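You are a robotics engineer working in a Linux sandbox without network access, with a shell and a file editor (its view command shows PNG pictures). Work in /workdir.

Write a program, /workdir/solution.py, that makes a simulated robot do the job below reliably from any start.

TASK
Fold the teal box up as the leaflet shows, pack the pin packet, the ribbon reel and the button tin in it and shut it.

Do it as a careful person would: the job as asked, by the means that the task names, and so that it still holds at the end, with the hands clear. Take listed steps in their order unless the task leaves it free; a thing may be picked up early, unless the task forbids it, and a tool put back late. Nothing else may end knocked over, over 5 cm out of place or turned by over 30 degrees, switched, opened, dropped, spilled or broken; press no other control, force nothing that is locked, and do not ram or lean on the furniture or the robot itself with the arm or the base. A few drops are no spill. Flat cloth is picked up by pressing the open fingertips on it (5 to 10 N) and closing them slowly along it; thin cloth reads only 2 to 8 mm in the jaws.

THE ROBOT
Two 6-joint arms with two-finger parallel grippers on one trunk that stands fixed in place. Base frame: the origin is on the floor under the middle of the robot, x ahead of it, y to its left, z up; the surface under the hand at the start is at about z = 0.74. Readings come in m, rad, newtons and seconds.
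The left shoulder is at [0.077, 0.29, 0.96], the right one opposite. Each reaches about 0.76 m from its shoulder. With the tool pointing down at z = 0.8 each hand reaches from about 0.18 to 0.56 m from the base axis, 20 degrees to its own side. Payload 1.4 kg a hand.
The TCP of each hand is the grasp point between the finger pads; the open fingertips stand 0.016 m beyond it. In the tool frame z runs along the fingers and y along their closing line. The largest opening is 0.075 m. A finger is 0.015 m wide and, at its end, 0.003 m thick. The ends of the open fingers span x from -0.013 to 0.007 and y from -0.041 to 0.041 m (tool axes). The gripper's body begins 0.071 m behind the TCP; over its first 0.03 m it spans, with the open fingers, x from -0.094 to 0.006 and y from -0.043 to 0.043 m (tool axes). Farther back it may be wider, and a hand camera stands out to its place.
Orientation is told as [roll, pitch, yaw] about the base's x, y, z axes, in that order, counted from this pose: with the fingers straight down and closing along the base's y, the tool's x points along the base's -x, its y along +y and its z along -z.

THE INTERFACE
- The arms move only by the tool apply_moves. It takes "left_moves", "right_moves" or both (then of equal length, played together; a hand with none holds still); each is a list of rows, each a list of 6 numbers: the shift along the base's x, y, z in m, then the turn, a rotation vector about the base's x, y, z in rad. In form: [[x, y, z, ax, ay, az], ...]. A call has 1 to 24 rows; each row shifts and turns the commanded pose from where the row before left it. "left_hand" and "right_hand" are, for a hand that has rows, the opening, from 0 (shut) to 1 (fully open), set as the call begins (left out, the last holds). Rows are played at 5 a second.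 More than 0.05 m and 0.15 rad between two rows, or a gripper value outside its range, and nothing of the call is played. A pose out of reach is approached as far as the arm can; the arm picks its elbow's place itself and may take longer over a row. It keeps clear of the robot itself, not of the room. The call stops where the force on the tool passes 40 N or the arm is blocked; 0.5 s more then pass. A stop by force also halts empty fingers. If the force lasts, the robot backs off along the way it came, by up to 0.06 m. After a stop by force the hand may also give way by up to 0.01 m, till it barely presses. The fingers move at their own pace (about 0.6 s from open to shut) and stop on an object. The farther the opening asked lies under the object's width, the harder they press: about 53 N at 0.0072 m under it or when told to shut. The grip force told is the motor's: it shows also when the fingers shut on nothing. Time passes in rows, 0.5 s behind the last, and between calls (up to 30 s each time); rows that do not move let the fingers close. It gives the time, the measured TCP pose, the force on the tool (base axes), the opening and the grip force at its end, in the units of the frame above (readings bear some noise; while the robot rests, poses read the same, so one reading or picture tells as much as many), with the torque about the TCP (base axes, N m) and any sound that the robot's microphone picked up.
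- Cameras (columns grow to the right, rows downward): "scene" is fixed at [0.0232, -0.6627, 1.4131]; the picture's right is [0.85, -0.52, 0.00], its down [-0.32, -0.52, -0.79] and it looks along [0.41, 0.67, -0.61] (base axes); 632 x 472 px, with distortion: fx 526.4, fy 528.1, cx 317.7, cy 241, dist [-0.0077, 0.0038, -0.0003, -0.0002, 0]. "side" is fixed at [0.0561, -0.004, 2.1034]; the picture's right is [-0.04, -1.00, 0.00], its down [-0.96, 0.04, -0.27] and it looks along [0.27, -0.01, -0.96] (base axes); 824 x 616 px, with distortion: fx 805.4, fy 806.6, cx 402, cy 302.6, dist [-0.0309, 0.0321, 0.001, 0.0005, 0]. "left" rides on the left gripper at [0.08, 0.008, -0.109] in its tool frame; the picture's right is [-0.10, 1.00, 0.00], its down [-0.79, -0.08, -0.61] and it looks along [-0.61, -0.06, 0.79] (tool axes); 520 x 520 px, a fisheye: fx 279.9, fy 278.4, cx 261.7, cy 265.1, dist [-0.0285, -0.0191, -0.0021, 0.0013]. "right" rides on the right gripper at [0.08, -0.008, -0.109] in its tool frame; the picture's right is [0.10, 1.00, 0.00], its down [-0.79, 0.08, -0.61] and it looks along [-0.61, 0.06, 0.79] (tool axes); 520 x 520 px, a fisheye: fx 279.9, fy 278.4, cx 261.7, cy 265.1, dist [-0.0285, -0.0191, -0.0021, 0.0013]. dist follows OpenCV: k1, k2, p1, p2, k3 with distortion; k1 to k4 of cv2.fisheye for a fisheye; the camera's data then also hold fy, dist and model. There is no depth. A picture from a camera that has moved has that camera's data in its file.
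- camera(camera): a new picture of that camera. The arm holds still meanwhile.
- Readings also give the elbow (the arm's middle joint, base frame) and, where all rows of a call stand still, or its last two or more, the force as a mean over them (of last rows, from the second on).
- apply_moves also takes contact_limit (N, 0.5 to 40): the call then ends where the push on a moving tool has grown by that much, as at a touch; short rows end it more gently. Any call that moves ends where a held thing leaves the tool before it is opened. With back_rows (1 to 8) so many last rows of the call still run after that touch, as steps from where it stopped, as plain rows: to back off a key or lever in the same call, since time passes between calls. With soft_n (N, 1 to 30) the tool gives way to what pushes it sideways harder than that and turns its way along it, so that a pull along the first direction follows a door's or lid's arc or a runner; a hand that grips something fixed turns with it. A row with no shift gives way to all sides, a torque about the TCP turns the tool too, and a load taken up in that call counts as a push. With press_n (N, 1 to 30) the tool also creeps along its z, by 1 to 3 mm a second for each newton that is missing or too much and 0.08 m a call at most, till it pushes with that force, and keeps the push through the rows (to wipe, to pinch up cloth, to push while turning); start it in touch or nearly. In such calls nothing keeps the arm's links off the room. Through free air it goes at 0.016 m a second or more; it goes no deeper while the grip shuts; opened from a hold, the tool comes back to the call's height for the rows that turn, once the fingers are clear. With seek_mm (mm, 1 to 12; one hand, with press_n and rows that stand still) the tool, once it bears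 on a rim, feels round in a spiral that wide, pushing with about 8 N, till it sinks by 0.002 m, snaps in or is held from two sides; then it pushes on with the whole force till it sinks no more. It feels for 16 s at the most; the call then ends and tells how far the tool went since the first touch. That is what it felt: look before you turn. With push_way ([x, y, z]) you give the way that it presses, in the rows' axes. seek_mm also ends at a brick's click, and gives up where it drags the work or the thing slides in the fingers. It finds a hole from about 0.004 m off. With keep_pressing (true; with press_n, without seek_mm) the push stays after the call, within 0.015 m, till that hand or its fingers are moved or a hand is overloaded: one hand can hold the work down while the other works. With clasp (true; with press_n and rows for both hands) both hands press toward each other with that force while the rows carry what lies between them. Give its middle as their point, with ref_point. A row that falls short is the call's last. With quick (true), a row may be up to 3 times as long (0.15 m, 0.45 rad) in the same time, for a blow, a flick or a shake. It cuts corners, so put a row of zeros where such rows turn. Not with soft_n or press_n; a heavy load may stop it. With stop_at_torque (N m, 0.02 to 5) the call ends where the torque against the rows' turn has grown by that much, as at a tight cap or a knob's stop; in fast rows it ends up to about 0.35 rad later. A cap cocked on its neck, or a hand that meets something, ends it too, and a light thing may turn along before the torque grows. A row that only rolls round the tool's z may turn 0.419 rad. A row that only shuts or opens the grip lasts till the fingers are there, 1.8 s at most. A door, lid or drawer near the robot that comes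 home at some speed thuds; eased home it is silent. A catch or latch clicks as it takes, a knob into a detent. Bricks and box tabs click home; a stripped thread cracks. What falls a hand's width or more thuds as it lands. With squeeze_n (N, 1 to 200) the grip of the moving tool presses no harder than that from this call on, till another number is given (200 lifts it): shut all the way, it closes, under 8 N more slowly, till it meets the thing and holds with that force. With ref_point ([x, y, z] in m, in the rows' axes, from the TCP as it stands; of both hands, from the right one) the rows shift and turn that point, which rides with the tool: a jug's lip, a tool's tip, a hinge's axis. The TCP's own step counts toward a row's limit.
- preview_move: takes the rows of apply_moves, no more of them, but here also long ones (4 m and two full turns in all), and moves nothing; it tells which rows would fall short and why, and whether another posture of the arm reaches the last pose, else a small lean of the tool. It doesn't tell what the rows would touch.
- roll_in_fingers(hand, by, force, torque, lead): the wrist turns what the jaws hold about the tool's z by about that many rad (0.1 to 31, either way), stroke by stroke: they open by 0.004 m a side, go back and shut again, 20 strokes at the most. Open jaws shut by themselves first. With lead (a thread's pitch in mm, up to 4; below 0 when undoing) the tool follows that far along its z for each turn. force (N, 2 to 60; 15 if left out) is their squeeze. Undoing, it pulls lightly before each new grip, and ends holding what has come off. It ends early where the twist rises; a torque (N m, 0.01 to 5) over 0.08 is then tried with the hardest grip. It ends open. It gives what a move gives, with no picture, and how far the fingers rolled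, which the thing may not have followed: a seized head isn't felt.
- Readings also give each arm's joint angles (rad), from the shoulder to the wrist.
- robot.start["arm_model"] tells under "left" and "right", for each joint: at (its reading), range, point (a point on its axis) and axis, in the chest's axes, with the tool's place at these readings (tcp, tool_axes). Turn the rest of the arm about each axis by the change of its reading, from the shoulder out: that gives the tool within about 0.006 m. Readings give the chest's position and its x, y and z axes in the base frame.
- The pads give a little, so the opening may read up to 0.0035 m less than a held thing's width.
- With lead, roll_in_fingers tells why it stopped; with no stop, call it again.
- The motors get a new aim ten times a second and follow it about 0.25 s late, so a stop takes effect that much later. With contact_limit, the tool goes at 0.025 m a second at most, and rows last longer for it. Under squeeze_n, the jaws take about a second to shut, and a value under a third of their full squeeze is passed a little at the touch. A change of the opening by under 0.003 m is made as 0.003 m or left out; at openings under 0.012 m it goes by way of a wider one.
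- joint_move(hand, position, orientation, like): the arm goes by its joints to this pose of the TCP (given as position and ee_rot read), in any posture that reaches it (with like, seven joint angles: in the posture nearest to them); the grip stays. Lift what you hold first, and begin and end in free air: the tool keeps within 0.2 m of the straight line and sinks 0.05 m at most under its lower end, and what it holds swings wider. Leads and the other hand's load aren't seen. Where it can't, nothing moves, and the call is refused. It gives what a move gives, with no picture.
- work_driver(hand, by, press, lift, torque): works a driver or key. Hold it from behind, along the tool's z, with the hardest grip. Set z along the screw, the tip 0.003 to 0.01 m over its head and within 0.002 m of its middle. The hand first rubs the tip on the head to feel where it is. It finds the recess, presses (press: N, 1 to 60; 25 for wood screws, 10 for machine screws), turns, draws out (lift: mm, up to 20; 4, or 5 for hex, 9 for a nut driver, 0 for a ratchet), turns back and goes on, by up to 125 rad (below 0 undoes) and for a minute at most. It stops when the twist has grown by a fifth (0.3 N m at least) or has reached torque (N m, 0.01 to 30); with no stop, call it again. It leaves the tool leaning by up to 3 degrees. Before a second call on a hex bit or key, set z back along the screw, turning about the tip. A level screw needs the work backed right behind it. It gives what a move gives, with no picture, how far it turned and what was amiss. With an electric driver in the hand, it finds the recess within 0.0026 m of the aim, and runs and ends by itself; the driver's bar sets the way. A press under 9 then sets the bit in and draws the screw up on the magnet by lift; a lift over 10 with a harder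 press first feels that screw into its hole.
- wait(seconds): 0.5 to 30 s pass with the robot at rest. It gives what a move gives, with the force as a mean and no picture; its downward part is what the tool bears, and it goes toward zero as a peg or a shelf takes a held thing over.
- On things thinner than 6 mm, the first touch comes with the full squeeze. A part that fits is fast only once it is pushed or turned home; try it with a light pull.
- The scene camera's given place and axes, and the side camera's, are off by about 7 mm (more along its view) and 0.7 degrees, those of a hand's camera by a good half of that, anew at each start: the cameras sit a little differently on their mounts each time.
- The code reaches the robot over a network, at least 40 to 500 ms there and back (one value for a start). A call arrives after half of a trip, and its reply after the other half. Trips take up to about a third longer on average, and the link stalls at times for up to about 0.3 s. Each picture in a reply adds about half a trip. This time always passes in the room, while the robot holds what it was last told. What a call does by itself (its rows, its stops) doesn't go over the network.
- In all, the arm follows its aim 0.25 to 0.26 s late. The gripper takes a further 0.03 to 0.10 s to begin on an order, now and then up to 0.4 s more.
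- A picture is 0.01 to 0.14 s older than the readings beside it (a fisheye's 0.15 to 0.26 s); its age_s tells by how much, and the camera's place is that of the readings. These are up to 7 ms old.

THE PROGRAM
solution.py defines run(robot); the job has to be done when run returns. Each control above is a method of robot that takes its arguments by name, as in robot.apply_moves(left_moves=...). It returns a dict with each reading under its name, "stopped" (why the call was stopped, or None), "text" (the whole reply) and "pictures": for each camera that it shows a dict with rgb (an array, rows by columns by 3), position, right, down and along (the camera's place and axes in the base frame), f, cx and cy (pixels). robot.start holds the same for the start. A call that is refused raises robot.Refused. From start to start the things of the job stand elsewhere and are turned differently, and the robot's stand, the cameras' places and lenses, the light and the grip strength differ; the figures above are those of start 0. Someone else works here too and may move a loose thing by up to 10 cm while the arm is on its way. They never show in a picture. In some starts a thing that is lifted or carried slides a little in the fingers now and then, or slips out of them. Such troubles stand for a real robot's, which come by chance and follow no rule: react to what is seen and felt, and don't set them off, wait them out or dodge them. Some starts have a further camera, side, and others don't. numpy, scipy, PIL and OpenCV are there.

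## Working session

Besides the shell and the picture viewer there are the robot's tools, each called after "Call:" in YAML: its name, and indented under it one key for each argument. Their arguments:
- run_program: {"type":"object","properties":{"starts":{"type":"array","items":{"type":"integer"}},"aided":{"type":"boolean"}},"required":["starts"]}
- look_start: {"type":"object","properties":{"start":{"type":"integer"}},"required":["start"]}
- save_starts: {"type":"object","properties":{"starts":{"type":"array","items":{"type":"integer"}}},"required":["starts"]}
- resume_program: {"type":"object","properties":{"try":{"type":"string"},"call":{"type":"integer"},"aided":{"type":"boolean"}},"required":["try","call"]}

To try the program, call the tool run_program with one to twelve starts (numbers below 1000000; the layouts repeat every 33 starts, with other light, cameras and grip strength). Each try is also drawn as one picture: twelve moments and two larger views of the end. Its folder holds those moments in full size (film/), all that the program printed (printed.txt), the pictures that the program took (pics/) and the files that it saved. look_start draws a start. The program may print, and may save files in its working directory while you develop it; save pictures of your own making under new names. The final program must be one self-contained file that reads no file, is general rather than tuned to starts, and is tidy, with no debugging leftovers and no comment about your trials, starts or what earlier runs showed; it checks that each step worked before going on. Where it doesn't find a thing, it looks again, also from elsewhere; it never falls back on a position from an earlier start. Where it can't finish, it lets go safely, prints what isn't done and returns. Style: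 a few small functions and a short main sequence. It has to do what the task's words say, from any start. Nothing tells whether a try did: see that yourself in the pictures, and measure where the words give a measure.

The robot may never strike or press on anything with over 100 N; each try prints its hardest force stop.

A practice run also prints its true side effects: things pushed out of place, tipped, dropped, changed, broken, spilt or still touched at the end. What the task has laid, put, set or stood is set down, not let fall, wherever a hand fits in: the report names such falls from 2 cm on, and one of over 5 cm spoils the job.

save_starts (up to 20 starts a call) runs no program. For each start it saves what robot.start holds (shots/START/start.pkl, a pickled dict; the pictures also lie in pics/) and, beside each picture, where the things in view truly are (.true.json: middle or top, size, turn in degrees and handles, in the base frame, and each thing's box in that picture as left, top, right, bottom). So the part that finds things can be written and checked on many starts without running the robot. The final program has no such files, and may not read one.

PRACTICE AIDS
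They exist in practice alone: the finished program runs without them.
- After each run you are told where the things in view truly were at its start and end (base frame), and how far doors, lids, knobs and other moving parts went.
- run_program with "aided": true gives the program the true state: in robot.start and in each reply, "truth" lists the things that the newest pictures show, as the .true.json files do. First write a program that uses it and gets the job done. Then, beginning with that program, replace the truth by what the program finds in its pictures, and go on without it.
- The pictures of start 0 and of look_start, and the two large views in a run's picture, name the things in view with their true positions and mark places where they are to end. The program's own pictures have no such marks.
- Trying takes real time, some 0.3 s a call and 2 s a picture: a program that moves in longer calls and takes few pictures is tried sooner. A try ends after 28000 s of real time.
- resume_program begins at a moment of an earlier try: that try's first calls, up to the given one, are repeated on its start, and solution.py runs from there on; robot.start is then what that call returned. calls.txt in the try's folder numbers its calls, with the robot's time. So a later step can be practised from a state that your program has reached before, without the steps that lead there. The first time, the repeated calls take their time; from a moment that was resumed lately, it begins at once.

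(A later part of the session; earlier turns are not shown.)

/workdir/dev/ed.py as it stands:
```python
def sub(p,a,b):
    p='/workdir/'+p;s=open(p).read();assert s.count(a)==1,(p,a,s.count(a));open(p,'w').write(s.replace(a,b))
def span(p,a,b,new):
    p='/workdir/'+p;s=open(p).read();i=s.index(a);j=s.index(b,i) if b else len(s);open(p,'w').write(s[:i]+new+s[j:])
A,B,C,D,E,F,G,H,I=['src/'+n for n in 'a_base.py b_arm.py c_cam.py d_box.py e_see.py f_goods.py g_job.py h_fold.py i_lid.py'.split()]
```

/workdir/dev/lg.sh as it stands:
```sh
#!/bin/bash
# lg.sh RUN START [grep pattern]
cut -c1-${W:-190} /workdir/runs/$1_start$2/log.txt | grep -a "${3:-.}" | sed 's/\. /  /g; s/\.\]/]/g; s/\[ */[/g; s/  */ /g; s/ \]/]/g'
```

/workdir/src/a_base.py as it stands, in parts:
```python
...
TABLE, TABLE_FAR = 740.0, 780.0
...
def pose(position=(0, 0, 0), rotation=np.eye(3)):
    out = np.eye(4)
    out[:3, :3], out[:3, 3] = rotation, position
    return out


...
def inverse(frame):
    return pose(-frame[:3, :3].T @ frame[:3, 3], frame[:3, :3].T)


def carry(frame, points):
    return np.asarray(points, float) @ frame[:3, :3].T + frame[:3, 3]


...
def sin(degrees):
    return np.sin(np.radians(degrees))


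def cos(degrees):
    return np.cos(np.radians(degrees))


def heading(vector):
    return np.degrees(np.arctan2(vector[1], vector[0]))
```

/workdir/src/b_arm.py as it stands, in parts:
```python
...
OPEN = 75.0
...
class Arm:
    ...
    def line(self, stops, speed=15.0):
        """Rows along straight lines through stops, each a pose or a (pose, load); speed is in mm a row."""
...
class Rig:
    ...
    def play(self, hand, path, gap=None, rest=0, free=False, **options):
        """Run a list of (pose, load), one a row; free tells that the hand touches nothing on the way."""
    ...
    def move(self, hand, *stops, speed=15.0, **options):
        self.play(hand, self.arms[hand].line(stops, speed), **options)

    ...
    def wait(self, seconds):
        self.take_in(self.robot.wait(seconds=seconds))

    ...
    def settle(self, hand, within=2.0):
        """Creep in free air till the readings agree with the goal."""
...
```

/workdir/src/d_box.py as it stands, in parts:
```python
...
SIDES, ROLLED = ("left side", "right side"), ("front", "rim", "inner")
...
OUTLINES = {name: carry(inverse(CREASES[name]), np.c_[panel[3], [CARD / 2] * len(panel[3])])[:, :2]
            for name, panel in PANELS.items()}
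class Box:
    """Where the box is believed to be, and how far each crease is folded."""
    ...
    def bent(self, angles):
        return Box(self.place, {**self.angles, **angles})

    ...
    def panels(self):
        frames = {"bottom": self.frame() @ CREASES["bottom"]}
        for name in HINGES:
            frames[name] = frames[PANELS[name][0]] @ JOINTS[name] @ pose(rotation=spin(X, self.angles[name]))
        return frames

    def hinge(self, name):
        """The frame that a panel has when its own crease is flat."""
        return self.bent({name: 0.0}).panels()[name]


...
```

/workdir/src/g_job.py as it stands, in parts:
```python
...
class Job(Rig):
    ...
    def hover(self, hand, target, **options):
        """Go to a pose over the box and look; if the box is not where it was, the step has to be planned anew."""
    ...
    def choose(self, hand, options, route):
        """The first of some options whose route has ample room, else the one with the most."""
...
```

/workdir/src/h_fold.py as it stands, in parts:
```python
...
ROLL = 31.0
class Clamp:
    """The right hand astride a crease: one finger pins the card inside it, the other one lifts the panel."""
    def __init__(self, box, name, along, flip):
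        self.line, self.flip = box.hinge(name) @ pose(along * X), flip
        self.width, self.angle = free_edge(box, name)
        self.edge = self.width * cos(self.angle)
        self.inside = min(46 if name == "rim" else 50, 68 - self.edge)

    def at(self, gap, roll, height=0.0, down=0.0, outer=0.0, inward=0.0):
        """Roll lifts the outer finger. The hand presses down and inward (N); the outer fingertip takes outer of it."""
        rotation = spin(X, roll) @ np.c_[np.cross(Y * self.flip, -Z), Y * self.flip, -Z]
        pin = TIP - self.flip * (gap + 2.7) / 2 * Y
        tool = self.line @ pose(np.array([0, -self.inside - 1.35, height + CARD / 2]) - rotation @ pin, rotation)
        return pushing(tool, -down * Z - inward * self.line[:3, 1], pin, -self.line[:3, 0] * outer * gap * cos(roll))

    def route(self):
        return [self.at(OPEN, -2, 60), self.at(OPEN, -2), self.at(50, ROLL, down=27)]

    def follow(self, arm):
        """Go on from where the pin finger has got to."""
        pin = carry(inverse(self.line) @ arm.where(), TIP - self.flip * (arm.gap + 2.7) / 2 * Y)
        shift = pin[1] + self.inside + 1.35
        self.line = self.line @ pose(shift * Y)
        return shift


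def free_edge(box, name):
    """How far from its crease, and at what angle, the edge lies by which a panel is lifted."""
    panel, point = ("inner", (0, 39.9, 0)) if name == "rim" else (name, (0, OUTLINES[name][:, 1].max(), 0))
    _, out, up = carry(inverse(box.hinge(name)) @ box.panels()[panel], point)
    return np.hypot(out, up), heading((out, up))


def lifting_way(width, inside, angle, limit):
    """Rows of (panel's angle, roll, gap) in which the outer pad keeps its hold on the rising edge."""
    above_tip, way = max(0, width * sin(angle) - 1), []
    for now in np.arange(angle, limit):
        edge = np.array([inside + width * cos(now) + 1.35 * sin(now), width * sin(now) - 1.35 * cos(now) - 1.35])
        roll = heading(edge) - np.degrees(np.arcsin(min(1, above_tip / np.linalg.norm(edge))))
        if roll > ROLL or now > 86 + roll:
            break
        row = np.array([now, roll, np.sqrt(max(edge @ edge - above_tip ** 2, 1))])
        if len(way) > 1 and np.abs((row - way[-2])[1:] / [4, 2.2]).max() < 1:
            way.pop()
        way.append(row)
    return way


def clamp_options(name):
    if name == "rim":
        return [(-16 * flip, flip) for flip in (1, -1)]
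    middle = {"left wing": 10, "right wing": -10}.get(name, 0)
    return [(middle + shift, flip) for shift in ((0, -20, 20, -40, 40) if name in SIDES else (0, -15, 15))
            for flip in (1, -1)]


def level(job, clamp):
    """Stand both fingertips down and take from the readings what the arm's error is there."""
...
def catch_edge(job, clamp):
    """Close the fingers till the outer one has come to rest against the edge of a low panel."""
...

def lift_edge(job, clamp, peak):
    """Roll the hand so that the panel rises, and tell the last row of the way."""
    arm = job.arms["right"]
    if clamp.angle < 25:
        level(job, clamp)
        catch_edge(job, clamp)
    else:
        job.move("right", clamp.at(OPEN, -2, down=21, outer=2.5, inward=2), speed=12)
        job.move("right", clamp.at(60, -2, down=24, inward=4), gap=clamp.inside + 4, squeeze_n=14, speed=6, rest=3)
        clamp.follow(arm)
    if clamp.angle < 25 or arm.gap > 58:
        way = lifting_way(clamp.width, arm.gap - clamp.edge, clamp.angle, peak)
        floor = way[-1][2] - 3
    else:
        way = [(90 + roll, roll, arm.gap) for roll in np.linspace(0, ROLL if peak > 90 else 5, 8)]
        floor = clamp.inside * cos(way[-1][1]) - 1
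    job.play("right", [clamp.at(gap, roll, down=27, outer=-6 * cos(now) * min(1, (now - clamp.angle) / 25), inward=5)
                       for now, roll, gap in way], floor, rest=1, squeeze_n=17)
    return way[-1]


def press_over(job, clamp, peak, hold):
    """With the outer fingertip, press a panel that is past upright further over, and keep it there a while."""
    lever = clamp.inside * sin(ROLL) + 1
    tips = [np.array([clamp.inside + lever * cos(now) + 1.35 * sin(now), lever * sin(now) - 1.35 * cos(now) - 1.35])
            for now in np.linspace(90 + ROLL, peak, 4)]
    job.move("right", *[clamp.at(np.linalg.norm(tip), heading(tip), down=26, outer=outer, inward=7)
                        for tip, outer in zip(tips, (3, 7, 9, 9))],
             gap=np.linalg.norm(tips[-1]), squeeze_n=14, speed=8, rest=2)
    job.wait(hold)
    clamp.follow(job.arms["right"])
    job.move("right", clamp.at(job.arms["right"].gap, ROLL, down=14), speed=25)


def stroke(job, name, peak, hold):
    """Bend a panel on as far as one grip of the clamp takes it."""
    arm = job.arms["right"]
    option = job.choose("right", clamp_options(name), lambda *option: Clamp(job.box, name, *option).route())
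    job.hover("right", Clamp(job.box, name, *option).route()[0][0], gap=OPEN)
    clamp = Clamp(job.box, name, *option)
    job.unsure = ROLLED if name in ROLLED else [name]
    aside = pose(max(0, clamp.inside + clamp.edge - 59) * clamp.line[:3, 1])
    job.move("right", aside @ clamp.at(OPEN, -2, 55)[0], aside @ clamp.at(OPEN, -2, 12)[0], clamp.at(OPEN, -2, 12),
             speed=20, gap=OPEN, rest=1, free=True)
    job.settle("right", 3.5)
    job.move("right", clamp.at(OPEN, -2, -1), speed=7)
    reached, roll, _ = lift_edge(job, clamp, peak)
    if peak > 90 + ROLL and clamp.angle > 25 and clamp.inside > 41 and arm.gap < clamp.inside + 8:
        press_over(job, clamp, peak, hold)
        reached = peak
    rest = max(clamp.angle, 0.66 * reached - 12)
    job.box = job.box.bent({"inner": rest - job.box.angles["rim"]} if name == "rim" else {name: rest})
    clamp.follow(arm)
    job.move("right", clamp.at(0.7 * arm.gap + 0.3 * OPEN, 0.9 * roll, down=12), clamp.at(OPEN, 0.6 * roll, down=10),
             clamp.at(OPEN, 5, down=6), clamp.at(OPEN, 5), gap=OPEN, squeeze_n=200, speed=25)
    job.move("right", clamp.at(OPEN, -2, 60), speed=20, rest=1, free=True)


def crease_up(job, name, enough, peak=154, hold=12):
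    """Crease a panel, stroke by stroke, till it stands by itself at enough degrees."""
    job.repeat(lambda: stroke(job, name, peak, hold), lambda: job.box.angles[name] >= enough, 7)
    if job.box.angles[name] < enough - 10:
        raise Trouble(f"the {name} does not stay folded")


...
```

```bash
cd /workdir; W=150 dev/lg.sh 074 20 | sed 's/LS[0-9]* //; s/RS[0-9]* //; s/LB[0-9]* //; s/RB[0-9]* *//' | head -80
```

```text
L264 t602 r s0.86 [378 -354 -17] d[3 6.9 0.1] F-3 Rim26 In33 LF94 RF92 | In33/51 Rim26/6
L269 t610 r s0.89 [379 -354 -17] d[3.6 7.1 0.5] F-3 Rim27 In34 LF96 RF92 | In34/51 Rim27/6 LF96/92
 m270 roll_front r tip[-2 -187 44] off[-2 1 -3] g48 f[0 -2 -0] [375 -361 -17] Rim6 In51 LF92 RF91
 m274 roll_front r tip[-1 -189 25] off[-1 -1 -0] g48 f[-0 0 1] [375 -361 -17] Rim6 In51 LF92 RF91
 m275 insist r tip[-3 -165 31] off[-3 4 -0] g39 f[2 -3 0] [375 -361 -17] F2 Rim8 In62 LF92 RF91
 m276 insist r tip[-3 -155 38] off[-3 3 -2] g39 f[1 -2 -1] [375 -361 -17] F4 Rim10 In71 LF92 RF91
 m277 insist r tip[-3 -143 48] off[-3 1 -1] g39 f[1 -3 -1] [375 -361 -17] F6 Rim12 In80 LF92 RF91
 m278 insist r tip[-4 -132 50] off[-4 -4 -1] g39 f[-3 -2 1] [375 -361 -17] F9 Rim14 In90 LF92 RF91
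 m279 insist r tip[2 -106 54] off[2 4 2] g36 f[-2 -1 2] [375 -361 -17] F3 Rim11 In84 LF92 RF91
 m280 insist r tip[4 -91 49] off[4 -1 -1] g36 f[-1 -2 2] [375 -361 -17] F5 Rim15 In112 LF92 RF91
 m281 insist r tip[-3 -60 49] off[-3 13 1] g36 f[2 -1 -1] [375 -361 -17] Rim5 In60 LF92 RF91
 m282 insist r tip[1 -59 53] off[1 8 4] g39 f[2 -1 -1] [375 -361 -17] Rim5 In60 LF92 RF91
 m283 insist r tip[-1 -53 51] off[-1 8 2] g39 f[2 -1 -0] [375 -361 -17] Rim5 In60 LF92 RF91
 m284 insist r tip[1 -66 36] off[1 -7 -7] g36 f[1 -0 -1] [375 -361 -17] Rim5 In60 LF92 RF91
 m285 insist r tip[-1 -67 30] off[-1 -7 -6] g36 f[1 -0 -0] [375 -361 -17] Rim5 In60 LF92 RF91
 m286 insist r tip[-2 -67 25] off[-2 -5 -5] g30 f[1 -0 -0] [375 -361 -17] Rim5 In60 LF92 RF91
 m287 insist r tip[-0 -68 22] off[-0 -3 -2] g23 f[-1 -1 1] [375 -361 -17] Rim5 In60 LF92 RF91
 m288 roll_front r tip[-3 -61 5] off[-3 12 -15] g0 f[-1 0 1] [375 -361 -17] Rim5 In60 LF92 RF90
 m289 roll_front r tip[-1 -62 2] off[-1 11 -12] g0 f[2 0 18] [375 -361 -17] Rim5 In60 LF92 RF87
 m290 roll_front r tip[1 -68 21] off[1 5 1] g30 f[-0 1 -0] [375 -361 -17] Rim5 In60 LF92 RF74
 m291 roll_front r tip[0 -72 22] off[0 5 0] g75 f[1 -1 -1] [375 -361 -17] Rim5 In60 LF92 RF74
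 m292 roll_front r tip[0 -72 96] off[0 5 1] g75 f[-0 -0 -1] [375 -361 -17] Rim5 In60 LF92 RF74
L293 t653 r s0.75 [379 -355 -17] d[3.5 6.3 0.4] F79 Rim60 In70 LF96 RF92 | LF96/92 RF92/74 In70/60 F79/0 Rim60/5
 m294 roll_front r tip[-0 -79 57] off[-0 -1 -1] g30 f[1 -0 1] [375 -361 -17] Rim5 In60 LF92 RF74
 m295 roll_front r tip[-2 -80 36] off[-2 -1 -0] g30 f[0 1 1] [375 -361 -17] Rim5 In60 LF92 RF74
 m296 insist r tip[2 -44 21] off[2 25 -10] g27 f[-2 -1 -0] [375 -361 -17] Rim5 In60 LF92 RF74 
 m297 insist r tip[4 -55 27] off[4 10 -5] g27 f[2 0 -1] [375 -361 -17] Rim5 In60 LF92 RF74 
 m298 insist r tip[4 -51 30] off[4 11 -3] g30 f[2 1 -1] [375 -361 -17] Rim5 In60 LF92 RF74 
 m299 insist r tip[-6 -79 16] off[-6 -13 -8] g23 f[1 1 1] [375 -361 -17] Rim5 In60 LF92 RF74
 m300 roll_front r tip[-4 -61 6] off[-4 12 -14] g0 f[-1 0 1] [375 -361 -17] Rim5 In60 LF92 RF74
 m301 roll_front r tip[-3 -62 2] off[-3 11 -12] g0 f[2 0 18] [375 -361 -17] Rim5 In60 LF92 RF74
 m302 roll_front r tip[3 -67 20] off[3 6 0] g30 f[-0 1 -0] [375 -361 -17] Rim5 In60 LF92 RF74
 m303 roll_front r tip[1 -73 22] off[1 5 -0] g75 f[1 -1 -0] [375 -361 -17] Rim5 In60 LF92 RF74
 m304 roll_front r tip[0 -73 95] off[0 5 0] g75 f[-1 1 -1] [375 -361 -17] Rim5 In60 LF92 RF74
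L305 t678 r s0.74 [379 -355 -17] d[3.6 6 0.5] F78 Rim71 In84 LF94 RF92 | RF92/74 In84/60 F78/0 Rim71/5
L310 t689 r s0.92 [379 -355 -17] d[3.9 5.8 0.3] Rim7 In58 LF92 RF73 
 m311 roll_front r tip[-2 -184 47] off[-2 -0 -2] g48 f[0 0 0] [375 -361 -17] Rim5 In60 LF92 RF74
 m314 roll_front r tip[-1 -183 27] off[-1 0 -0] g48 f[-1 -0 0] [375 -361 -17] Rim5 In60 LF92 RF74
 m315 insist r tip[-2 -157 34] off[-2 5 -0] g39 f[1 -2 -0] [375 -361 -17] Rim7 In70 LF92 RF74
 m316 insist r tip[-2 -146 41] off[-2 4 -2] g39 f[1 -1 -1] [375 -361 -17] F3 Rim9 In80 LF92 RF74
 m317 insist r tip[-3 -136 47] off[-3 -1 -1] g36 f[-3 -1 0] [375 -361 -17] F5 Rim10 In88 LF92 RF74
 m318 insist r tip[-2 -118 48] off[-2 -3 -2] g36 f[-3 -1 0] [375 -361 -17] F8 Rim13 In106 Lid2 LF92 RF74
 m319 insist r tip[3 -92 50] off[3 3 0] g36 f[-2 -1 1] [375 -361 -17] F5 Rim12 In108 LF92 RF74
 m320 insist r tip[2 -76 49] off[2 -0 1] g36 f[1 -4 1] [375 -361 -17] F6 Rim15 In126 LF92 RF76
 m321 insist r tip[-5 -54 54] off[-5 15 5] g36 f[2 -1 0] [375 -361 -17] Rim5 In66 LF92 RF77
 m322 insist r tip[0 -52 53] off[0 10 4] g36 f[1 -1 -1] [375 -361 -17] Rim5 In66 LF92 RF77
 m323 insist r tip[1 -65 35] off[1 -5 -9] g36 f[1 -1 -1] [375 -361 -17] Rim5 In66 LF92 RF77
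 m324 insist r tip[-0 -68 31] off[-0 -8 -6] g33 f[1 -0 -1] [375 -361 -17] Rim5 In66 LF92 RF77
 m325 insist r tip[-0 -68 27] off[-0 -6 -3] g29 f[2 -1 -0] [375 -361 -17] Rim5 In66 LF92 RF77
 m326 insist r tip[1 -71 22] off[1 -5 -2] g23 f[-1 -0 0] [375 -361 -17] Rim5 In66 LF92 RF77
 m327 roll_front r tip[1 -62 7] off[1 11 -13] g0 f[-1 0 2] [375 -361 -17] Rim5 In66 LF92 RF77
 m328 roll_front r tip[0 -62 2] off[0 11 -12] g0 f[2 1 19] [375 -361 -17] Rim5 In66 LF92 RF77
 m329 roll_front r tip[3 -68 20] off[3 5 0] g30 f[-0 -0 -0] [375 -361 -17] Rim5 In66 LF92 RF74
 m330 roll_front r tip[1 -72 22] off[1 6 0] g75 f[0 -0 -0] [375 -361 -17] Rim5 In66 LF92 RF74
 m331 roll_front r tip[1 -72 96] off[1 5 1] g75 f[-1 -1 -2] [375 -362 -17] Rim5 In66 LF92 RF74
L332 t733 r s0.78 [379 -355 -17] d[4.3 6.8 0.4] F82 Rim83 In97 LF93 RF74 | In97/66 F82/0 Rim83/5
mark fold_front: call 332 t733
```

View /workdir/runs/074_start20/film.png

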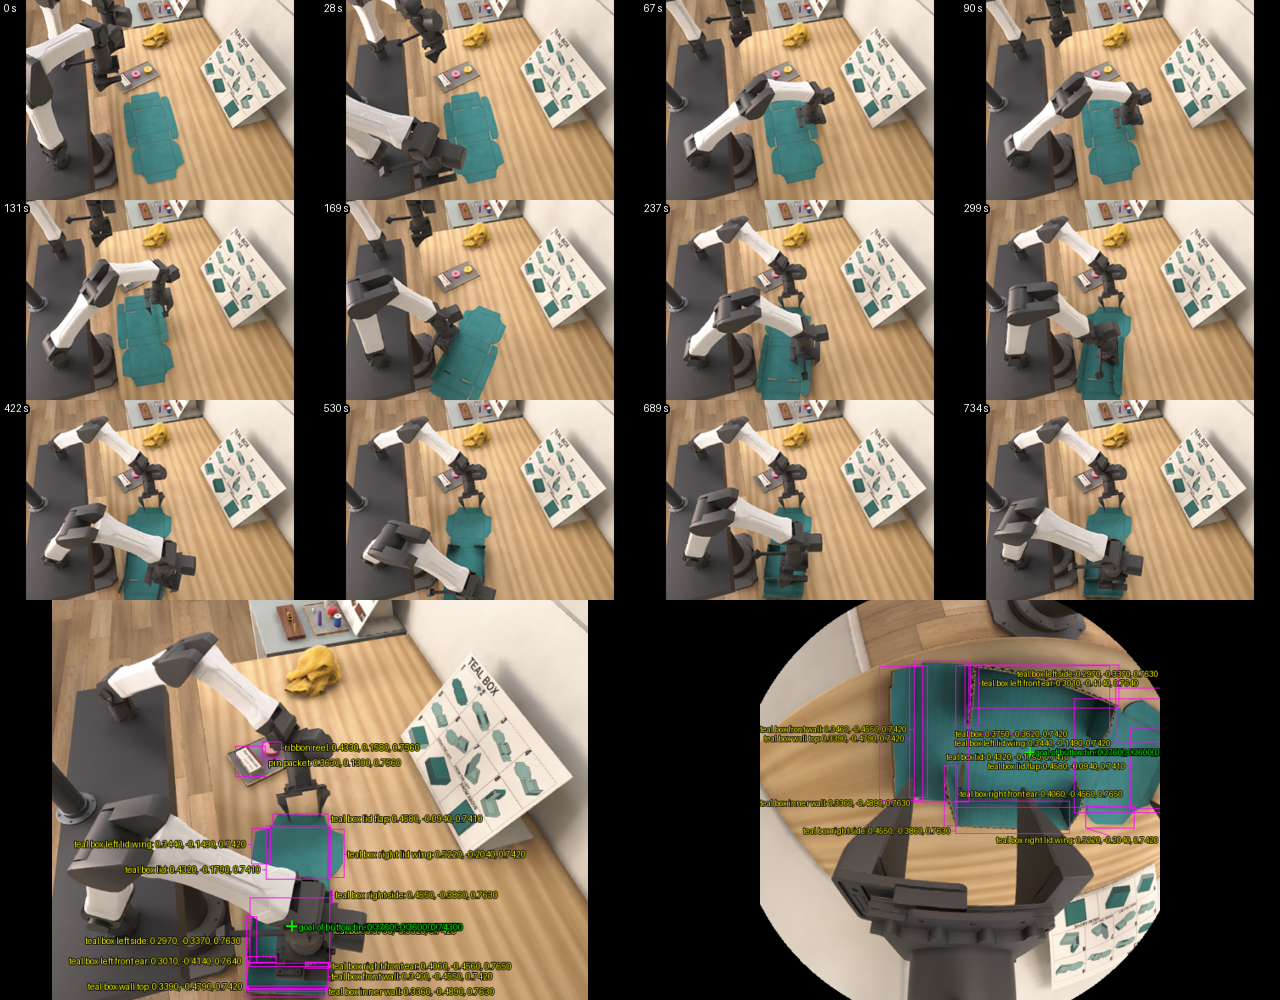

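```bash
cd /workdir; f() { W=150 dev/lg.sh $1 $2 | awk -v a=$3 -v b=$4 '{n=$1; gsub(/[^0-9]/,"",n); if (n+0>=a && n+0<=b) print}' | grep -a 'lift_edge\|press_over\|^L' | sed 's/LS[0-9]* //; s/RS[0-9]* //; s/LB[0-9]* //; s/RB[0-9]* *//; s/LF[0-9]* //; s/RF[0-9]* *//; s/\[[0-9]* -3[0-9]* -[0-9]*\]//'; }; f 073 20 213 306; echo; f 073 26 176 262; cat old/click040.py | head -70
```

```text
L215 t504 r s0.87  d[3.6 6.6 0.6] | LF95/92
 m222 lift_edge r tip[-17 -121 16] off[-1 2 -3] g61 f[-2 -5 27]  Rim13 In40 
L225 t522 r s0.84  d[3.4 6.6 0.4] Rim6 In7 | In7/15 Rim6/1
 m232 lift_edge r tip[-16 -116 15] off[-0 3 -4] g57 f[-2 -6 27]  Rim14 In58 
L235 t543 r s0.84  d[3.6 6.4 0.4] Rim8 In9 | In9/26 Rim8/1
 m243 lift_edge r tip[-16 -115 14] off[-0 3 -4] g52 f[-5 -7 28]  Rim14 In66 
L246 t563 r s0.84  d[3.4 6.8 0.2] Rim13 In17 | In17/31 Rim13/2
 m249 lift_edge r tip[-15 -129 0] off[1 1 -1] g74 f[1 0 17]  Rim2 In31 
 m250 lift_edge r tip[-15 -124 0] off[1 -1 -1] g67 f[1 -5 21]  In34 
 m251 lift_edge r tip[-15 -109 11] off[1 4 -5] g46 f[-0 -5 27]  Rim13 In82 
L254 t582 r s0.84  d[3.3 6.5 0.2] F-2 Rim19 In24 | In24/40 Rim19/3
 m257 lift_edge r tip[-15 -123 0] off[1 1 0] g74 f[1 2 16]  Rim3 In40 
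 m258 lift_edge r tip[-15 -118 -0] off[1 -1 -1] g63 f[1 -2 19]  Rim4 In46 
 m259 lift_edge r tip[-15 -99 7] off[1 3 -5] g34 f[-1 -7 26]  Rim19 In99 
L262 t601 r s0.88  d[3.3 6.4 0.1] F-2 Rim26 In33 | In33/51 Rim26/6
 m265 lift_edge r tip[-17 -115 0] off[-1 0 0] g75 f[-1 2 14]  Rim6 In51 
 m266 lift_edge r tip[-17 -111 -1] off[-1 -2 -1] g59 f[0 -2 20]  Rim8 In56 
 m267 lift_edge r tip[-18 -100 4] off[-2 -1 -2] g43 f[-0 -8 30]  F12 Rim17 In77 
 m268 press_over r tip[-17 -100 6] off[-1 -9 1] g43 f[-1 -8 21]  F12 Rim17 In77 
 m270 press_over r tip[-17 -98 14] off[-1 -1 -0] g43 f[-1 -2 14]  F28 Rim17 In77 
L273 t629 r s0.88  d[3.1 6.7 0.1] F3 Rim28 In32 | In32/51 Rim28/7 F3/7
 m276 lift_edge r tip[-17 -115 2] off[-1 0 -1] g74 f[2 -1 14]  F7 Rim7 In51 
 m277 lift_edge r tip[-18 -102 2] off[-2 5 -1] g52 f[1 -3 21]  F7 Rim10 In68 
 m278 lift_edge r tip[-18 -93 13] off[-2 4 -5] g48 f[-1 -6 25]  F38 Rim15 In74 
 m279 press_over r tip[-17 -96 8] off[-1 -10 2] g47 f[1 -10 24]  F23 Rim15 In74 
 m281 press_over r tip[-18 -94 15] off[-2 -2 -1] g47 f[-1 -3 13]  F40 Rim15 In73 
L284 t655 r s0.84  d[2.6 7.1 0.1] F10 Rim29 In33 | In33/51 Rim29/7 F10/14
 m287 lift_edge r tip[-16 -110 5] off[0 4 -2] g74 f[2 -1 16]  F14 Rim7 In51 
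 m288 lift_edge r tip[-16 -97 3] off[0 9 -4] g52 f[2 -3 24]  F16 Rim11 In70 
 m289 lift_edge r tip[-16 -91 16] off[-0 -1 -4] g46 f[-0 -7 18]  F50 Rim14 In71 
 m290 press_over r tip[-15 -94 10] off[1 -14 4] g46 f[0 -9 26]  F35 Rim15 In71 
 m292 press_over r tip[-16 -92 17] off[-0 -2 -1] g46 f[-0 -3 12]  F50 Rim15 In71 
L295 t681 r s0.83  d[2.3 7.4 0.1] F18 Rim29 In33 | In33/51 Rim29/7 F18/22
 m298 lift_edge r tip[-17 -107 11] off[-1 5 -2] g74 f[2 -1 18]  F22 Rim7 In51 
 m299 lift_edge r tip[-19 -96 6] off[-3 9 -5] g53 f[-0 -2 27]  F22 Rim12 In71 
 m300 lift_edge r tip[-18 -89 18] off[-2 -2 -3] g46 f[-2 -6 19]  F56 Rim15 In72 
 m301 press_over r tip[-18 -93 13] off[-2 -14 7] g46 f[0 -8 23]  F41 Rim15 In72 
 m303 press_over r tip[-18 -90 19] off[-2 -2 -0] g46 f[-1 -2 16]  F56 Rim15 In72 
L306 t708 r s0.59  d[2.4 7.4 0.2] Rim43 In46 | In46/51 Rim43/7 F1/24

L179 t426 r s0.84  d[12.5 8.4 1.5] 
 m187 lift_edge r tip[-17 -122 17] off[-1 2 -3] g60 f[-1 -3 28]  Rim14 In41 
L190 t444 r s0.83  d[12.3 8.9 1.3] Rim7 In8 | In8/16 Rim7/1
 m198 lift_edge r tip[-17 -118 16] off[-1 2 -3] g55 f[-2 -6 30]  Rim14 In58 
L201 t466 r s0.82  d[12.2 8.7 1.2] Rim9 In9 | In9/26 Rim9/2
 m209 lift_edge r tip[-17 -116 14] off[-1 3 -4] g51 f[-2 -5 29]  Rim16 In66 
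L212 t486 r s0.79  d[12.4 8.6 1.3] Rim13 In14 | In14/31 Rim13/3
L225 t508 r s0.79  d[12.5 9.4 1.2] F2 Rim5 In30 | In30/34
 m228 lift_edge r tip[-17 -129 3] off[-1 -1 -0] g75 f[2 -1 19]  Rim3 In34 
 m229 lift_edge r tip[-17 -118 2] off[-1 4 -1] g53 f[1 -3 21]  Rim9 In56 
 m230 lift_edge r tip[-16 -99 8] off[-0 14 -10] g23 f[-2 -2 24]  Rim86 In64 
L233 t525 r s0.81  d[12.5 8.4 1.2] Rim37 In41 | In41/36 Rim37/42
 m241 lift_edge r tip[-18 -81 16] off[-2 2 -2] g55 f[-2 -5 28]  F42 Rim75 In36 
L244 t547 r s0.83  d[12.4 8.6 1.1] F19 Rim67 In70 | In70/36 Rim67/43
 m247 lift_edge r tip[-18 -90 1] off[-2 -2 -0] g74 f[1 -3 16]  F16 Rim43 In36 
 m248 lift_edge r tip[-17 -85 2] off[-1 -4 1] g67 f[1 -5 22]  F16 Rim65 In36 
 m249 lift_edge r tip[-17 -75 16] off[-1 -1 -1] g52 f[-2 -4 32]  F65 Rim60 In36 
L252 t565 r s0.81  d[12.3 8.7 1.1] F20 Rim77 In83 | In83/36 Rim77/44 F20/30
 m255 lift_edge r tip[-18 -86 1] off[-2 -0 -0] g75 f[1 -1 17]  F30 Rim44 In36 
 m256 lift_edge r tip[-18 -76 1] off[-2 3 -1] g55 f[-0 -4 21]  F47 Rim45 In36 
 m257 lift_edge r tip[-18 -66 3] off[-2 9 -3] g36 f[-0 -3 24]  F79 Rim27 In46 
L260 t582 r s0.82  d[12.4 8.7 1.1] F31 Rim88 In94 | In94/36 Rim88/33 F31/38
import sys;sys.path.insert(0,'/workdir/dev')
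from ops import *
def run(robot):
    rig,k=again(robot,38,'rolled')
    box=k['box'];h='right';arm=rig.arms[h];L=rig.arms['left'];B=box.frame();print(box.place,fmt(box.angles))
    rig.move(h,up(pose(-60*B[:3,1])@arm.goal(),20))
    rig.move('left',L.goal());shut(rig,'left',50);rig.move('left',up(L.goal(),70));press_on(rig,box,(-15,215),46);tell(rig,'held','left',B)
    box=tbox(rig,box);B=box.frame();mark(rig,'held',box=box)
    def Rr(*a): return roller(B,*a,x=-20,s=1)
    w=[[Rr((-92,78),15,(.1,0)),Rr((-80,66),15,(1,-1)),Rr((-60,60),5,(2,-4)),Rr((-44,50),0,(0,-4))],[Rr((-47,38),-4,(-2,-4)),Rr((-52,30),-4,(-5,-3))],
       [Rr((-68.5,26),-4,(-10,0))],[Rr((-68.5,19),-4,(-10,-3))],[Rr((-68.5,13),-4,(-10,-8))],[Rr((-68.5,10),-4,(-10,-14))]]
    rig.swing(h,up(w[0][0][0],30),gap=65)
    for i,st in enumerate(w):
        rig.move(h,*st,speed=10,rest=1);B2=tbox(rig,box).frame();tell(rig,f'sweep{i}',h,B2);print('   P',carry(inverse(B2)@arm.where(),[0,33.8,16]),'Q',carry(inverse(B2)@arm.where(),[0,-33.8,16]))
        if i in(1,2): mark(rig,f'sw{i}',box=box)
    look(rig,h);mark(rig,'down',box=box)
    rig.move(h,Rr((-55,24),-4,(-.1,0)),Rr((-30,30),-4,(-.1,0)),Rr((-30,70),-4,(-.1,0)));tell(rig,'free',h,B);look(rig,h);mark(rig,'rolled',box=tbox(rig,box))
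```

```bash
cd /workdir; ls old; grep -n -A14 "^def roller" dev/ops.py; for r in 034 035 036 037 038 039 040 041 042 043 044; do echo "== $r $(ls -d runs/${r}_*)"; grep -a "F[0-9]* Rim\|heard\|Rim[0-9]" runs/${r}_*/printed.txt | sed 's/LS[0-9]* //; s/RS[0-9]* //; s/LB[0-9]* //; s/RB[0-9]* *//; s/\. /  /g; s/  */ /g; s/t[0-9]* \[[^]]*\]//' | cut -c1-130 | head -16; done 2>/dev/null | head -120
```

```text
clamp041.py
click040.py
close_ok.py
dev2
e_see_073.py
lib.py
src
src2
wings045.py
110:def roller(B,p,lam,f,x=45,gap=65,roll=28,yaw=-10,s=-1):
111-    "lower finger's corner at p=(y,z); camera outward; lam leans outward"
112-    R=spin(X,lam)@spin(Z,yaw*s)@spin(Y,-roll*s)@np.c_[-Y,-X,-Z]
113-    F=np.r_[0,f];at=np.array([6. if f[0]<0 else -5.,s*(gap/2+1.35),16])
114-    return pushing(B@pose(np.r_[x,p]-R@at,R),B[:3,:3]@F,at)
115-def roll_path(B,a):
116-    c0=(-76.6,1.35);c1=(-76.6,44.5)
117-    def S(c,r,th,lam,F): p,nv=polar(c,r,th);return roller(B,p-1.35*nv,lam,F*nv if np.isscalar(F) else F)
118-    return [[S(c0,78,a-22,40,0)]+[S(c0,78,t,40-(t-a)/4,2.5) for t in np.linspace(a,90,4)],
119-        [S(c1,37,112,25,(6.5,-2)),S(c1,37,125,15,(6,-3))],[S(c1,37,137,8,(5,-4)),S(c1,36,150,0,(3,-5))],[S(c1,36,165,0,(1,-6)),roller(B,(-44,48),0,(0,-7))],
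120-        [roller(B,(-47,36),-4,(-3,-7))],[roller(B,(-52,28),-4,(-7,-6))],[roller(B,(-68.5,24),-4,(-12,-2))],[roller(B,(-68.5,14),-4,(-12,-8))],[roller(B,(-68.5,10),-4,(-12,-14))]]
121-def clamp_pose(E,sg,d,g,alpha,z=2.7,dn=0,lift=0,psi=0):
122-    "E on the edge; the pin's tip d inside the edge; alpha rolls the outer finger up"
123-    R=spin(X,psi)@spin(Y,-alpha)@np.c_[np.cross(X*sg,-Z),X*sg,-Z];at=np.array([0,-sg*(g/2+1.35),16])
124-    T=E@pose(np.array([-d,0,z])-R@at,R)
== 034 runs/034_start26
sweep0:  F85 Rim4 In3 LF91 RF88 | tip [ -2 -99.9 77.3] f [-1.6 -2.3 -0.1] gap 40.0
sweep1:  F95 Rim11 In7 LF123 RF112 | tip [ -0.8 -79.1 77.7] f [ 0.5 -3.6 2.3] gap 39.7
sweep2:  F98 Rim11 In7 LF129 RF132 | tip [ -1 -78 72.9] f [ 0.4 -3.8 3.7] gap 39.7
sweep3:  F101 Rim13 In8 LF139 RF147 | tip [ -1 -77.6 63.4] f [ 0.7 -5.1 2.3] gap 39.7
sweep4:  F103 Rim12 In8 LF142 RF146 | tip [ -1.1 -78.1 60 ] f [ 0.7 -3 7.4] gap 40.0
sweep5:  F104 Rim5 In2 LF145 RF146 | tip [ -3.2 -85.4 47.1] f [ 0.6 -3.2 9.4] gap 40.0
sweep6:  F106 Rim5 In2 LF149 RF148 | tip [ -3.3 -83.9 46.3] f [ 1 -4.1 16 ] gap 40.0
sweep7:  F109 Rim5 LF153 RF152 | tip [ -3.1 -82.7 44.3] f [ 0.5 -3.9 21.8] gap 40.1
sweep8:  F112 Rim8 LF155 RF155 | tip [ -2.7 -79.5 44.1] f [-2.3 -5.6 24.6] gap 40.1
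sweep9:  F119 Rim10 LF160 RF161 | tip [ -2.4 -74.5 42.5] f [-1.9 -4 26.5] gap 40.0
shut:  F127 Rim7 LF157 RF157 | tip [ -1.8 -50.6 41.3] f [-0.7 0.7 21 ] gap 0.0
free:  F93 Rim2 Lid6 LF96 RF96 | tip [ -1.1 -77.7 103.3] f [-0.6 0.2 -1.8] gap 39.9
== 035 runs/035_start26
sweep0:  F85 Rim4 In3 LF91 RF88 | tip [ 0.8 -98.2 77 ] f [-1.8 -1.1 -0.4] gap 40.1
sweep1:  F91 Rim9 In7 LF93 RF92 | tip [ 14.2 -72.9 75.5] f [ 0.5 -4.1 1.7] gap 39.8
sweep2:  F92 Rim11 In9 LF108 RF96 | tip [ 19.3 -66.6 72.5] f [ 3 -2.4 1.2] gap 39.8
sweep3:  F92 Rim16 In12 LF112 RF97 | tip [ 20.4 -62 69.4] f [ 2 -3 4.8] gap 39.9
sweep4:  F92 Rim27 In12 LF113 RF97 | tip [ 17.9 -60.5 62.1] f [ 1.9 -2 7.4] gap 40.1
sweep5:  F92 Rim41 In12 LF113 RF100 | tip [ 16.9 -59.1 55 ] f [ 2.4 -0.2 9.9] gap 40.1
sweep6:  F91 Rim68 In12 LF100 RF103 | tip [ 15.4 -56 45 ] f [ 2.1 0.6 11 ] gap 40.5
sweep7:  F91 Rim67 In23 LF100 RF102 | tip [ 15.6 -57.8 42.4] f [ 1.7 1.4 15.7] gap 40.7
sweep8:  F91 Rim67 In26 LF100 RF102 | tip [ 15.7 -56.7 42.4] f [-1.3 -1.3 19.5] gap 40.5
sweep9:  F91 Rim64 In38 LF99 RF101 | tip [ 15.8 -57.1 41.6] f [-0.5 -2 23.6] gap 40.4
shut:  F90 Rim68 In107 LF90 RF90 | tip [ 16.9 -55.2 36.2] f [-0.1 1.8 18.3] gap 9.9
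free:  F52 Rim38 In57 LF89 RF81 | tip [ -0.6 -71.3 103.1] f [ 0.2 1.1 -0.1] gap 39.9
== 036 runs/036_start26
ready:  F91 Rim67 In25 LF100 RF102 | tip [ 7 -76 48.5] f [-0.9 -2.9 17.1] gap 39.9
shut:  F90 Rim63 In78 LF92 RF92 | tip [ 7.1 -71.1 38.4] f [ 2.2 -0.5 14.6] gap 16.9
z24:  F90 Rim66 In100 LF91 RF90 | tip [ 7.1 -74.3 34.1] f [ 0.4 -1.3 16.6] gap 12.5
z18:  F90 Rim70 In109 LF90 RF90 | tip [ 7 -75.4 29.5] f [-1.7 0.4 19 ] gap 9.1
z12:  F90 Rim70 In109 LF90 RF90 | tip [ 6.9 -75.4 29.3] f [-1.4 0.4 23.8] gap 9.1
z8:  F90 Rim70 In109 LF90 RF90 | tip [ 7 -75.7 28.7] f [-1.6 0.2 25.9] gap 9.1
open:  F83 Rim45 In89 LF89 RF89 | tip [ -6.4 -72.9 20.9] f [-0.5 1.7 -3.2] gap 40.0
free:  F74 Rim33 In85 B12 LF89 LW2 RF87 | tip [ 6.1 -80.8 94.4] f [ 1.1 -1 -10.6] gap 41.8
== 037 runs/037_start26
[ 392 -313 -31.] F52 Rim38 In57 LF89 RF81 
== 038 runs/038_start26
[ 392 -313 -31.] F52 Rim38 In57 LF89 RF81 
held:  F52 Rim38 In57 LF89 RF81 | tip [-47.8 62.1 21.7] f [-0.3 1.5 14.4] gap 2.1
sweep0:  F85 Rim54 In78 LF89 RF89 | tip [ 15.9 -57.2 60.1] f [-1.4 -1 3.6] gap 64.7
sweep1:  F87 Rim56 In91 LF89 RF89 | tip [ 10.8 -48.5 39.5] f [-1.5 1 1.3] gap 64.8
sweep2:  F88 Rim59 In100 LF90 RF89 | tip [ 13 -70.5 35 ] f [-0.3 3.1 0.8] gap 64.8
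sweep3:  F89 Rim59 In101 LF89 RF89 | tip [ 2.5 -104.4 48.9] f [0.3 5.5 1.5] gap 64.7
sweep4:  F89 Rim60 In101 LF89 RF89 | tip [ 2 -105.3 47.6] f [-0.4 7 12.3] gap 64.2
sweep5:  F89 Rim60 In103 LF89 RF89 | tip [ 2.3 -105.2 45.3] f [-0.5 8.7 19.9] gap 63.7
free:  F52 Rim38 In59 RF81 | tip [ 25.6 -25.1 74.1] f [ 0 -1 -0.4] gap 64.9
== 039 runs/039_start26
[ 361 -328 -48.] F52 Rim38 In59 LF89 RF81 
== 040 runs/040_start26
[ 361 -328 -48.] F52 Rim38 In59 LF89 RF81 
held:  F52 Rim38 In59 LF89 RF81 | tip [-17.8 217.3 0.7] f [-2.4 -1.2 11.7] gap 75.0
sweep0:  F75 Rim47 In75 LF88 RF88 | tip [ 0.8 -61.3 60.8] f [-1.6 -1 5.5] gap 64.8
sweep1:  F80 Rim38 In95 LF89 RF89 | tip [ 0.1 -62 55.6] f [-8.6 9.2 22.3] gap 64.7
sweep2:  F82 Rim37 In98 LF89 RF89 | tip [ -2.4 -65.1 56 ] f [-6.8 9.9 17.7] gap 64.7
sweep3:  F90 Rim67 In113 LF90 RF90 | tip [ -6.7 -70.3 33.9] f [-1.7 8.3 7.2] gap 65.1
[163] heard: click, click
sweep4:  F90 Rim80 In100 LF90 RF90 | tip [ -7.5 -69.7 32 ] f [-5 8.8 16.2] gap 65.1
sweep5:  F90 Rim81 In100 LF90 RF90 | tip [ -7.2 -69.4 30.7] f [-6.9 11 22.3] gap 65.2
free:  F89 Rim80 In99 LF90 RF90 | tip [ 14.6 -30.7 87.5] f [-0.6 -0.2 -0.3] gap 64.9
== 041 runs/041_start26
runs/041_start4
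runs/041_start8
== 042 runs/042_start26
runs/042_start8
== 043 runs/043_start26
runs/043_start8
== 044 runs/044_start26
runs/044_start8
```

```bash
cd /workdir/dev; cp ../src/h_fold.py ../old/h_fold_074.py; python3 - <<'E'
from ed import *
sub(H,"""min(46 if name == "rim" else 50, 68 - self.edge)""","""min({"rim": 34, "front": 36}.get(name, 50), 68 - self.edge)""")
span(H,"def free_edge","def lifting_way",'''def free_edge(box, name):
    """How far from its crease, and at what angle, the edge lies by which a panel is lifted."""
    frames = box.panels()
    points = ([carry(frames["inner"], (0, 39.9, 0)), carry(frames["inner"], (0, 0, -2))] if name in ROLLED
              else [carry(frames[name], (0, OUTLINES[name][:, 1].max(), 0))])
    _, out, up = max(carry(inverse(box.hinge(name)), points), key=lambda point: point[1])
    return np.hypot(out, up), heading((out, up))


''')
sub(H,"""    if name == "rim":
        return [(-16""","""    if name in ROLLED:
        return [(-16""")
span(H,"def lift_edge","def press_over",'''def close_in(job, clamp):
    """Stand astride a crease and close the fingers as far as the panel lets them."""
    if clamp.angle < 25 and clamp.name != "front":
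        level(job, clamp)
        catch_edge(job, clamp)
    else:
        job.move("right", clamp.at(OPEN, -2, down=21, outer=2.5, inward=2), speed=12)
        job.move("right", clamp.at(60, -2, down=24, inward=4), gap=clamp.floor(), squeeze_n=14, speed=6, rest=3)
        clamp.follow(job.arms["right"])


def roll_up(job, clamp, way, floor, squeeze=17):
    """Go through rows of (roll, gap, lifting force) while the fingers close to floor, and tell the last roll."""
    job.play("right", [clamp.at(gap, roll, down=27, outer=-lift, inward=5) for roll, gap, lift in way],
             floor, rest=1, squeeze_n=squeeze)
    return way[-1][0]


def lift_edge(job, clamp, peak, hold):
    """Roll the hand so that the panel rises, and tell the angle that it reaches and the hand's roll."""
    arm = job.arms["right"]
    if clamp.angle < 25 or arm.gap > 58:
        way = lifting_way(clamp.width, arm.gap - clamp.edge, clamp.angle, peak)
        rows = [(roll, gap, 6 * cos(now) * min(1, (now - clamp.angle) / 25)) for now, roll, gap in way]
        reached, roll = way[-1][0], roll_up(job, clamp, rows, way[-1][2] - 3)
    else:
        roll = ROLL if peak > 90 else 5
        reached = 90 + roll_up(job, clamp, np.linspace((0, arm.gap, 0), (roll, arm.gap, -3), 8), clamp.inside * cos(roll) - 1)
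    if peak > 90 + ROLL and clamp.angle > 25 and clamp.inside > 41 and arm.gap < clamp.inside + 8:
        press_over(job, clamp, peak, hold)
        reached = peak
    rest = max(clamp.angle, 0.66 * reached - 12)
    return {"inner": 1.1 * rest} if clamp.name == "rim" else {clamp.name: rest}, roll


def erect_rim(job, clamp):
    """Wipe the outer finger up the inner wall, so that the crease of the wall's top gives rather than its own."""
    arm, roll = job.arms["right"], 0
    for last, gap in ((8, clamp.inside + 16), (14, clamp.inside + 7), (22, clamp.inside), (ROLL, 0.8 * clamp.inside)):
        roll = roll_up(job, clamp, np.linspace((roll, arm.gap, 5), (last, gap, 5), 5), gap - 2, 22)
    job.wait(4)
    return {"rim": 40, "inner": 42}, roll


def lift_front(job, clamp):
    """Bring the front wall up by the curl at its top."""
    arm, front = job.arms["right"], job.box.angles["front"]
    roll = np.interp(front, [0, 30], [ROLL, 18])
    floor = (clamp.inside + 10) * cos(roll) + 47 * sin(roll)
    roll_up(job, clamp, np.linspace((0, arm.gap, 0), (roll, floor, 2), 8), floor - 2)
    job.wait(2)
    return {"front": front + 12}, roll


''')
sub(H,"""        self.line, self.flip = box.hinge(name) @ pose(along * X), flip
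""","""        self.name, self.line, self.flip = name, box.hinge(name) @ pose(along * X), flip
""")
sub(H,"""    def route(self):""","""    def floor(self):
        return self.inside + {"rim": 22, "front": 34}.get(self.name, 4)

    def route(self):""")
span(H,"def stroke(","def crease_up",'''def stroke(job, name, bend, *how):
    """Stand astride a crease, bend its panel on as far as one grip takes it, and let go."""
    arm = job.arms["right"]
    option = job.choose("right", clamp_options(name), lambda *option: Clamp(job.box, name, *option).route())
    job.hover("right", Clamp(job.box, name, *option).route()[0][0], gap=OPEN)
    clamp = Clamp(job.box, name, *option)
    job.unsure = ROLLED if name in ROLLED else [name]
    aside = pose(max(0, clamp.inside + clamp.edge - 59) * clamp.line[:3, 1])
    job.move("right", aside @ clamp.at(OPEN, -2, 55)[0], aside @ clamp.at(OPEN, -2, 12)[0], clamp.at(OPEN, -2, 12),
             speed=20, gap=OPEN, rest=1, free=True)
    job.settle("right", 3.5)
    job.move("right", clamp.at(OPEN, -2, -1), speed=7)
    close_in(job, clamp)
    expected, roll = bend(job, clamp, *how)
    job.box = job.box.bent(expected)
    clamp.follow(arm)
    job.move("right", clamp.at(0.7 * arm.gap + 0.3 * OPEN, 0.9 * roll, down=12), clamp.at(OPEN, 0.6 * roll, down=10),
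             clamp.at(OPEN, 5, down=6), clamp.at(OPEN, 5), gap=OPEN, squeeze_n=200, speed=25)
    job.move("right", clamp.at(OPEN, -2, 60), speed=20, rest=1, free=True)


''')
sub(H,"stroke(job, name, peak, hold), lambda","stroke(job, name, lift_edge, peak, hold), lambda")
E
python3 - <<'E'
from lib import *
for F,R,In in ((0,43,36),(16,43,36),(30,43,36),(42,43,36),(65,43,36),(80,43,36),(90,43,36),(90,35,55),(80,35,55)):
    b=Box(np.zeros(3)).bent({'front':F,'rim':R,'inner':In});fr=b.panels();o=np.array([0,-76.6,TABLE])
    c=Clamp(b,'front',0,1)
    print(F,R,In,'edge',(carry(fr['inner'],(0,42.6,0))-o)[1:],'corner',(carry(fr['inner'],(0,0,-2))-o)[1:],'top',(carry(fr['front'],(0,43.1,-1.35))-o)[1:],round(c.edge),round(c.angle),round(c.inside))
E
```

```text
0 43 36 edge [-56.1  47.7] corner [-50.    5.5] top [-43.1   0. ] 56 38 12
16 43 36 edge [-41.2  61.4] corner [-46.9  19.1] top [-41.8  11.9] 47 21 21
30 43 36 edge [-25.4  69.6] corner [-41.2  30. ] top [-38.   21.7] 41 35 27
42 43 36 edge [-10.7  73.4] corner [-34.3  37.9] top [-32.9  29.2] 34 47 34
65 43 36 edge [18.3 71.8] corner [-17.3  48.4] top [-19.4  39.8] 17 70 36
80 43 36 edge [35.9 64.7] corner [-4.6 51.3] top [-8.8 43.6] 5 85 36
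90 43 36 edge [46.4 57.5] corner [ 4.2 51.3] top [-1.4 44.5] -4 95 36
90 35 55 edge [46.4 49.9] corner [ 3.8 51.9] top [-1.4 44.5] -4 94 36
80 35 55 edge [37.3 57.3] corner [-5.  51.8] top [-8.8 43.6] 5 84 36
```

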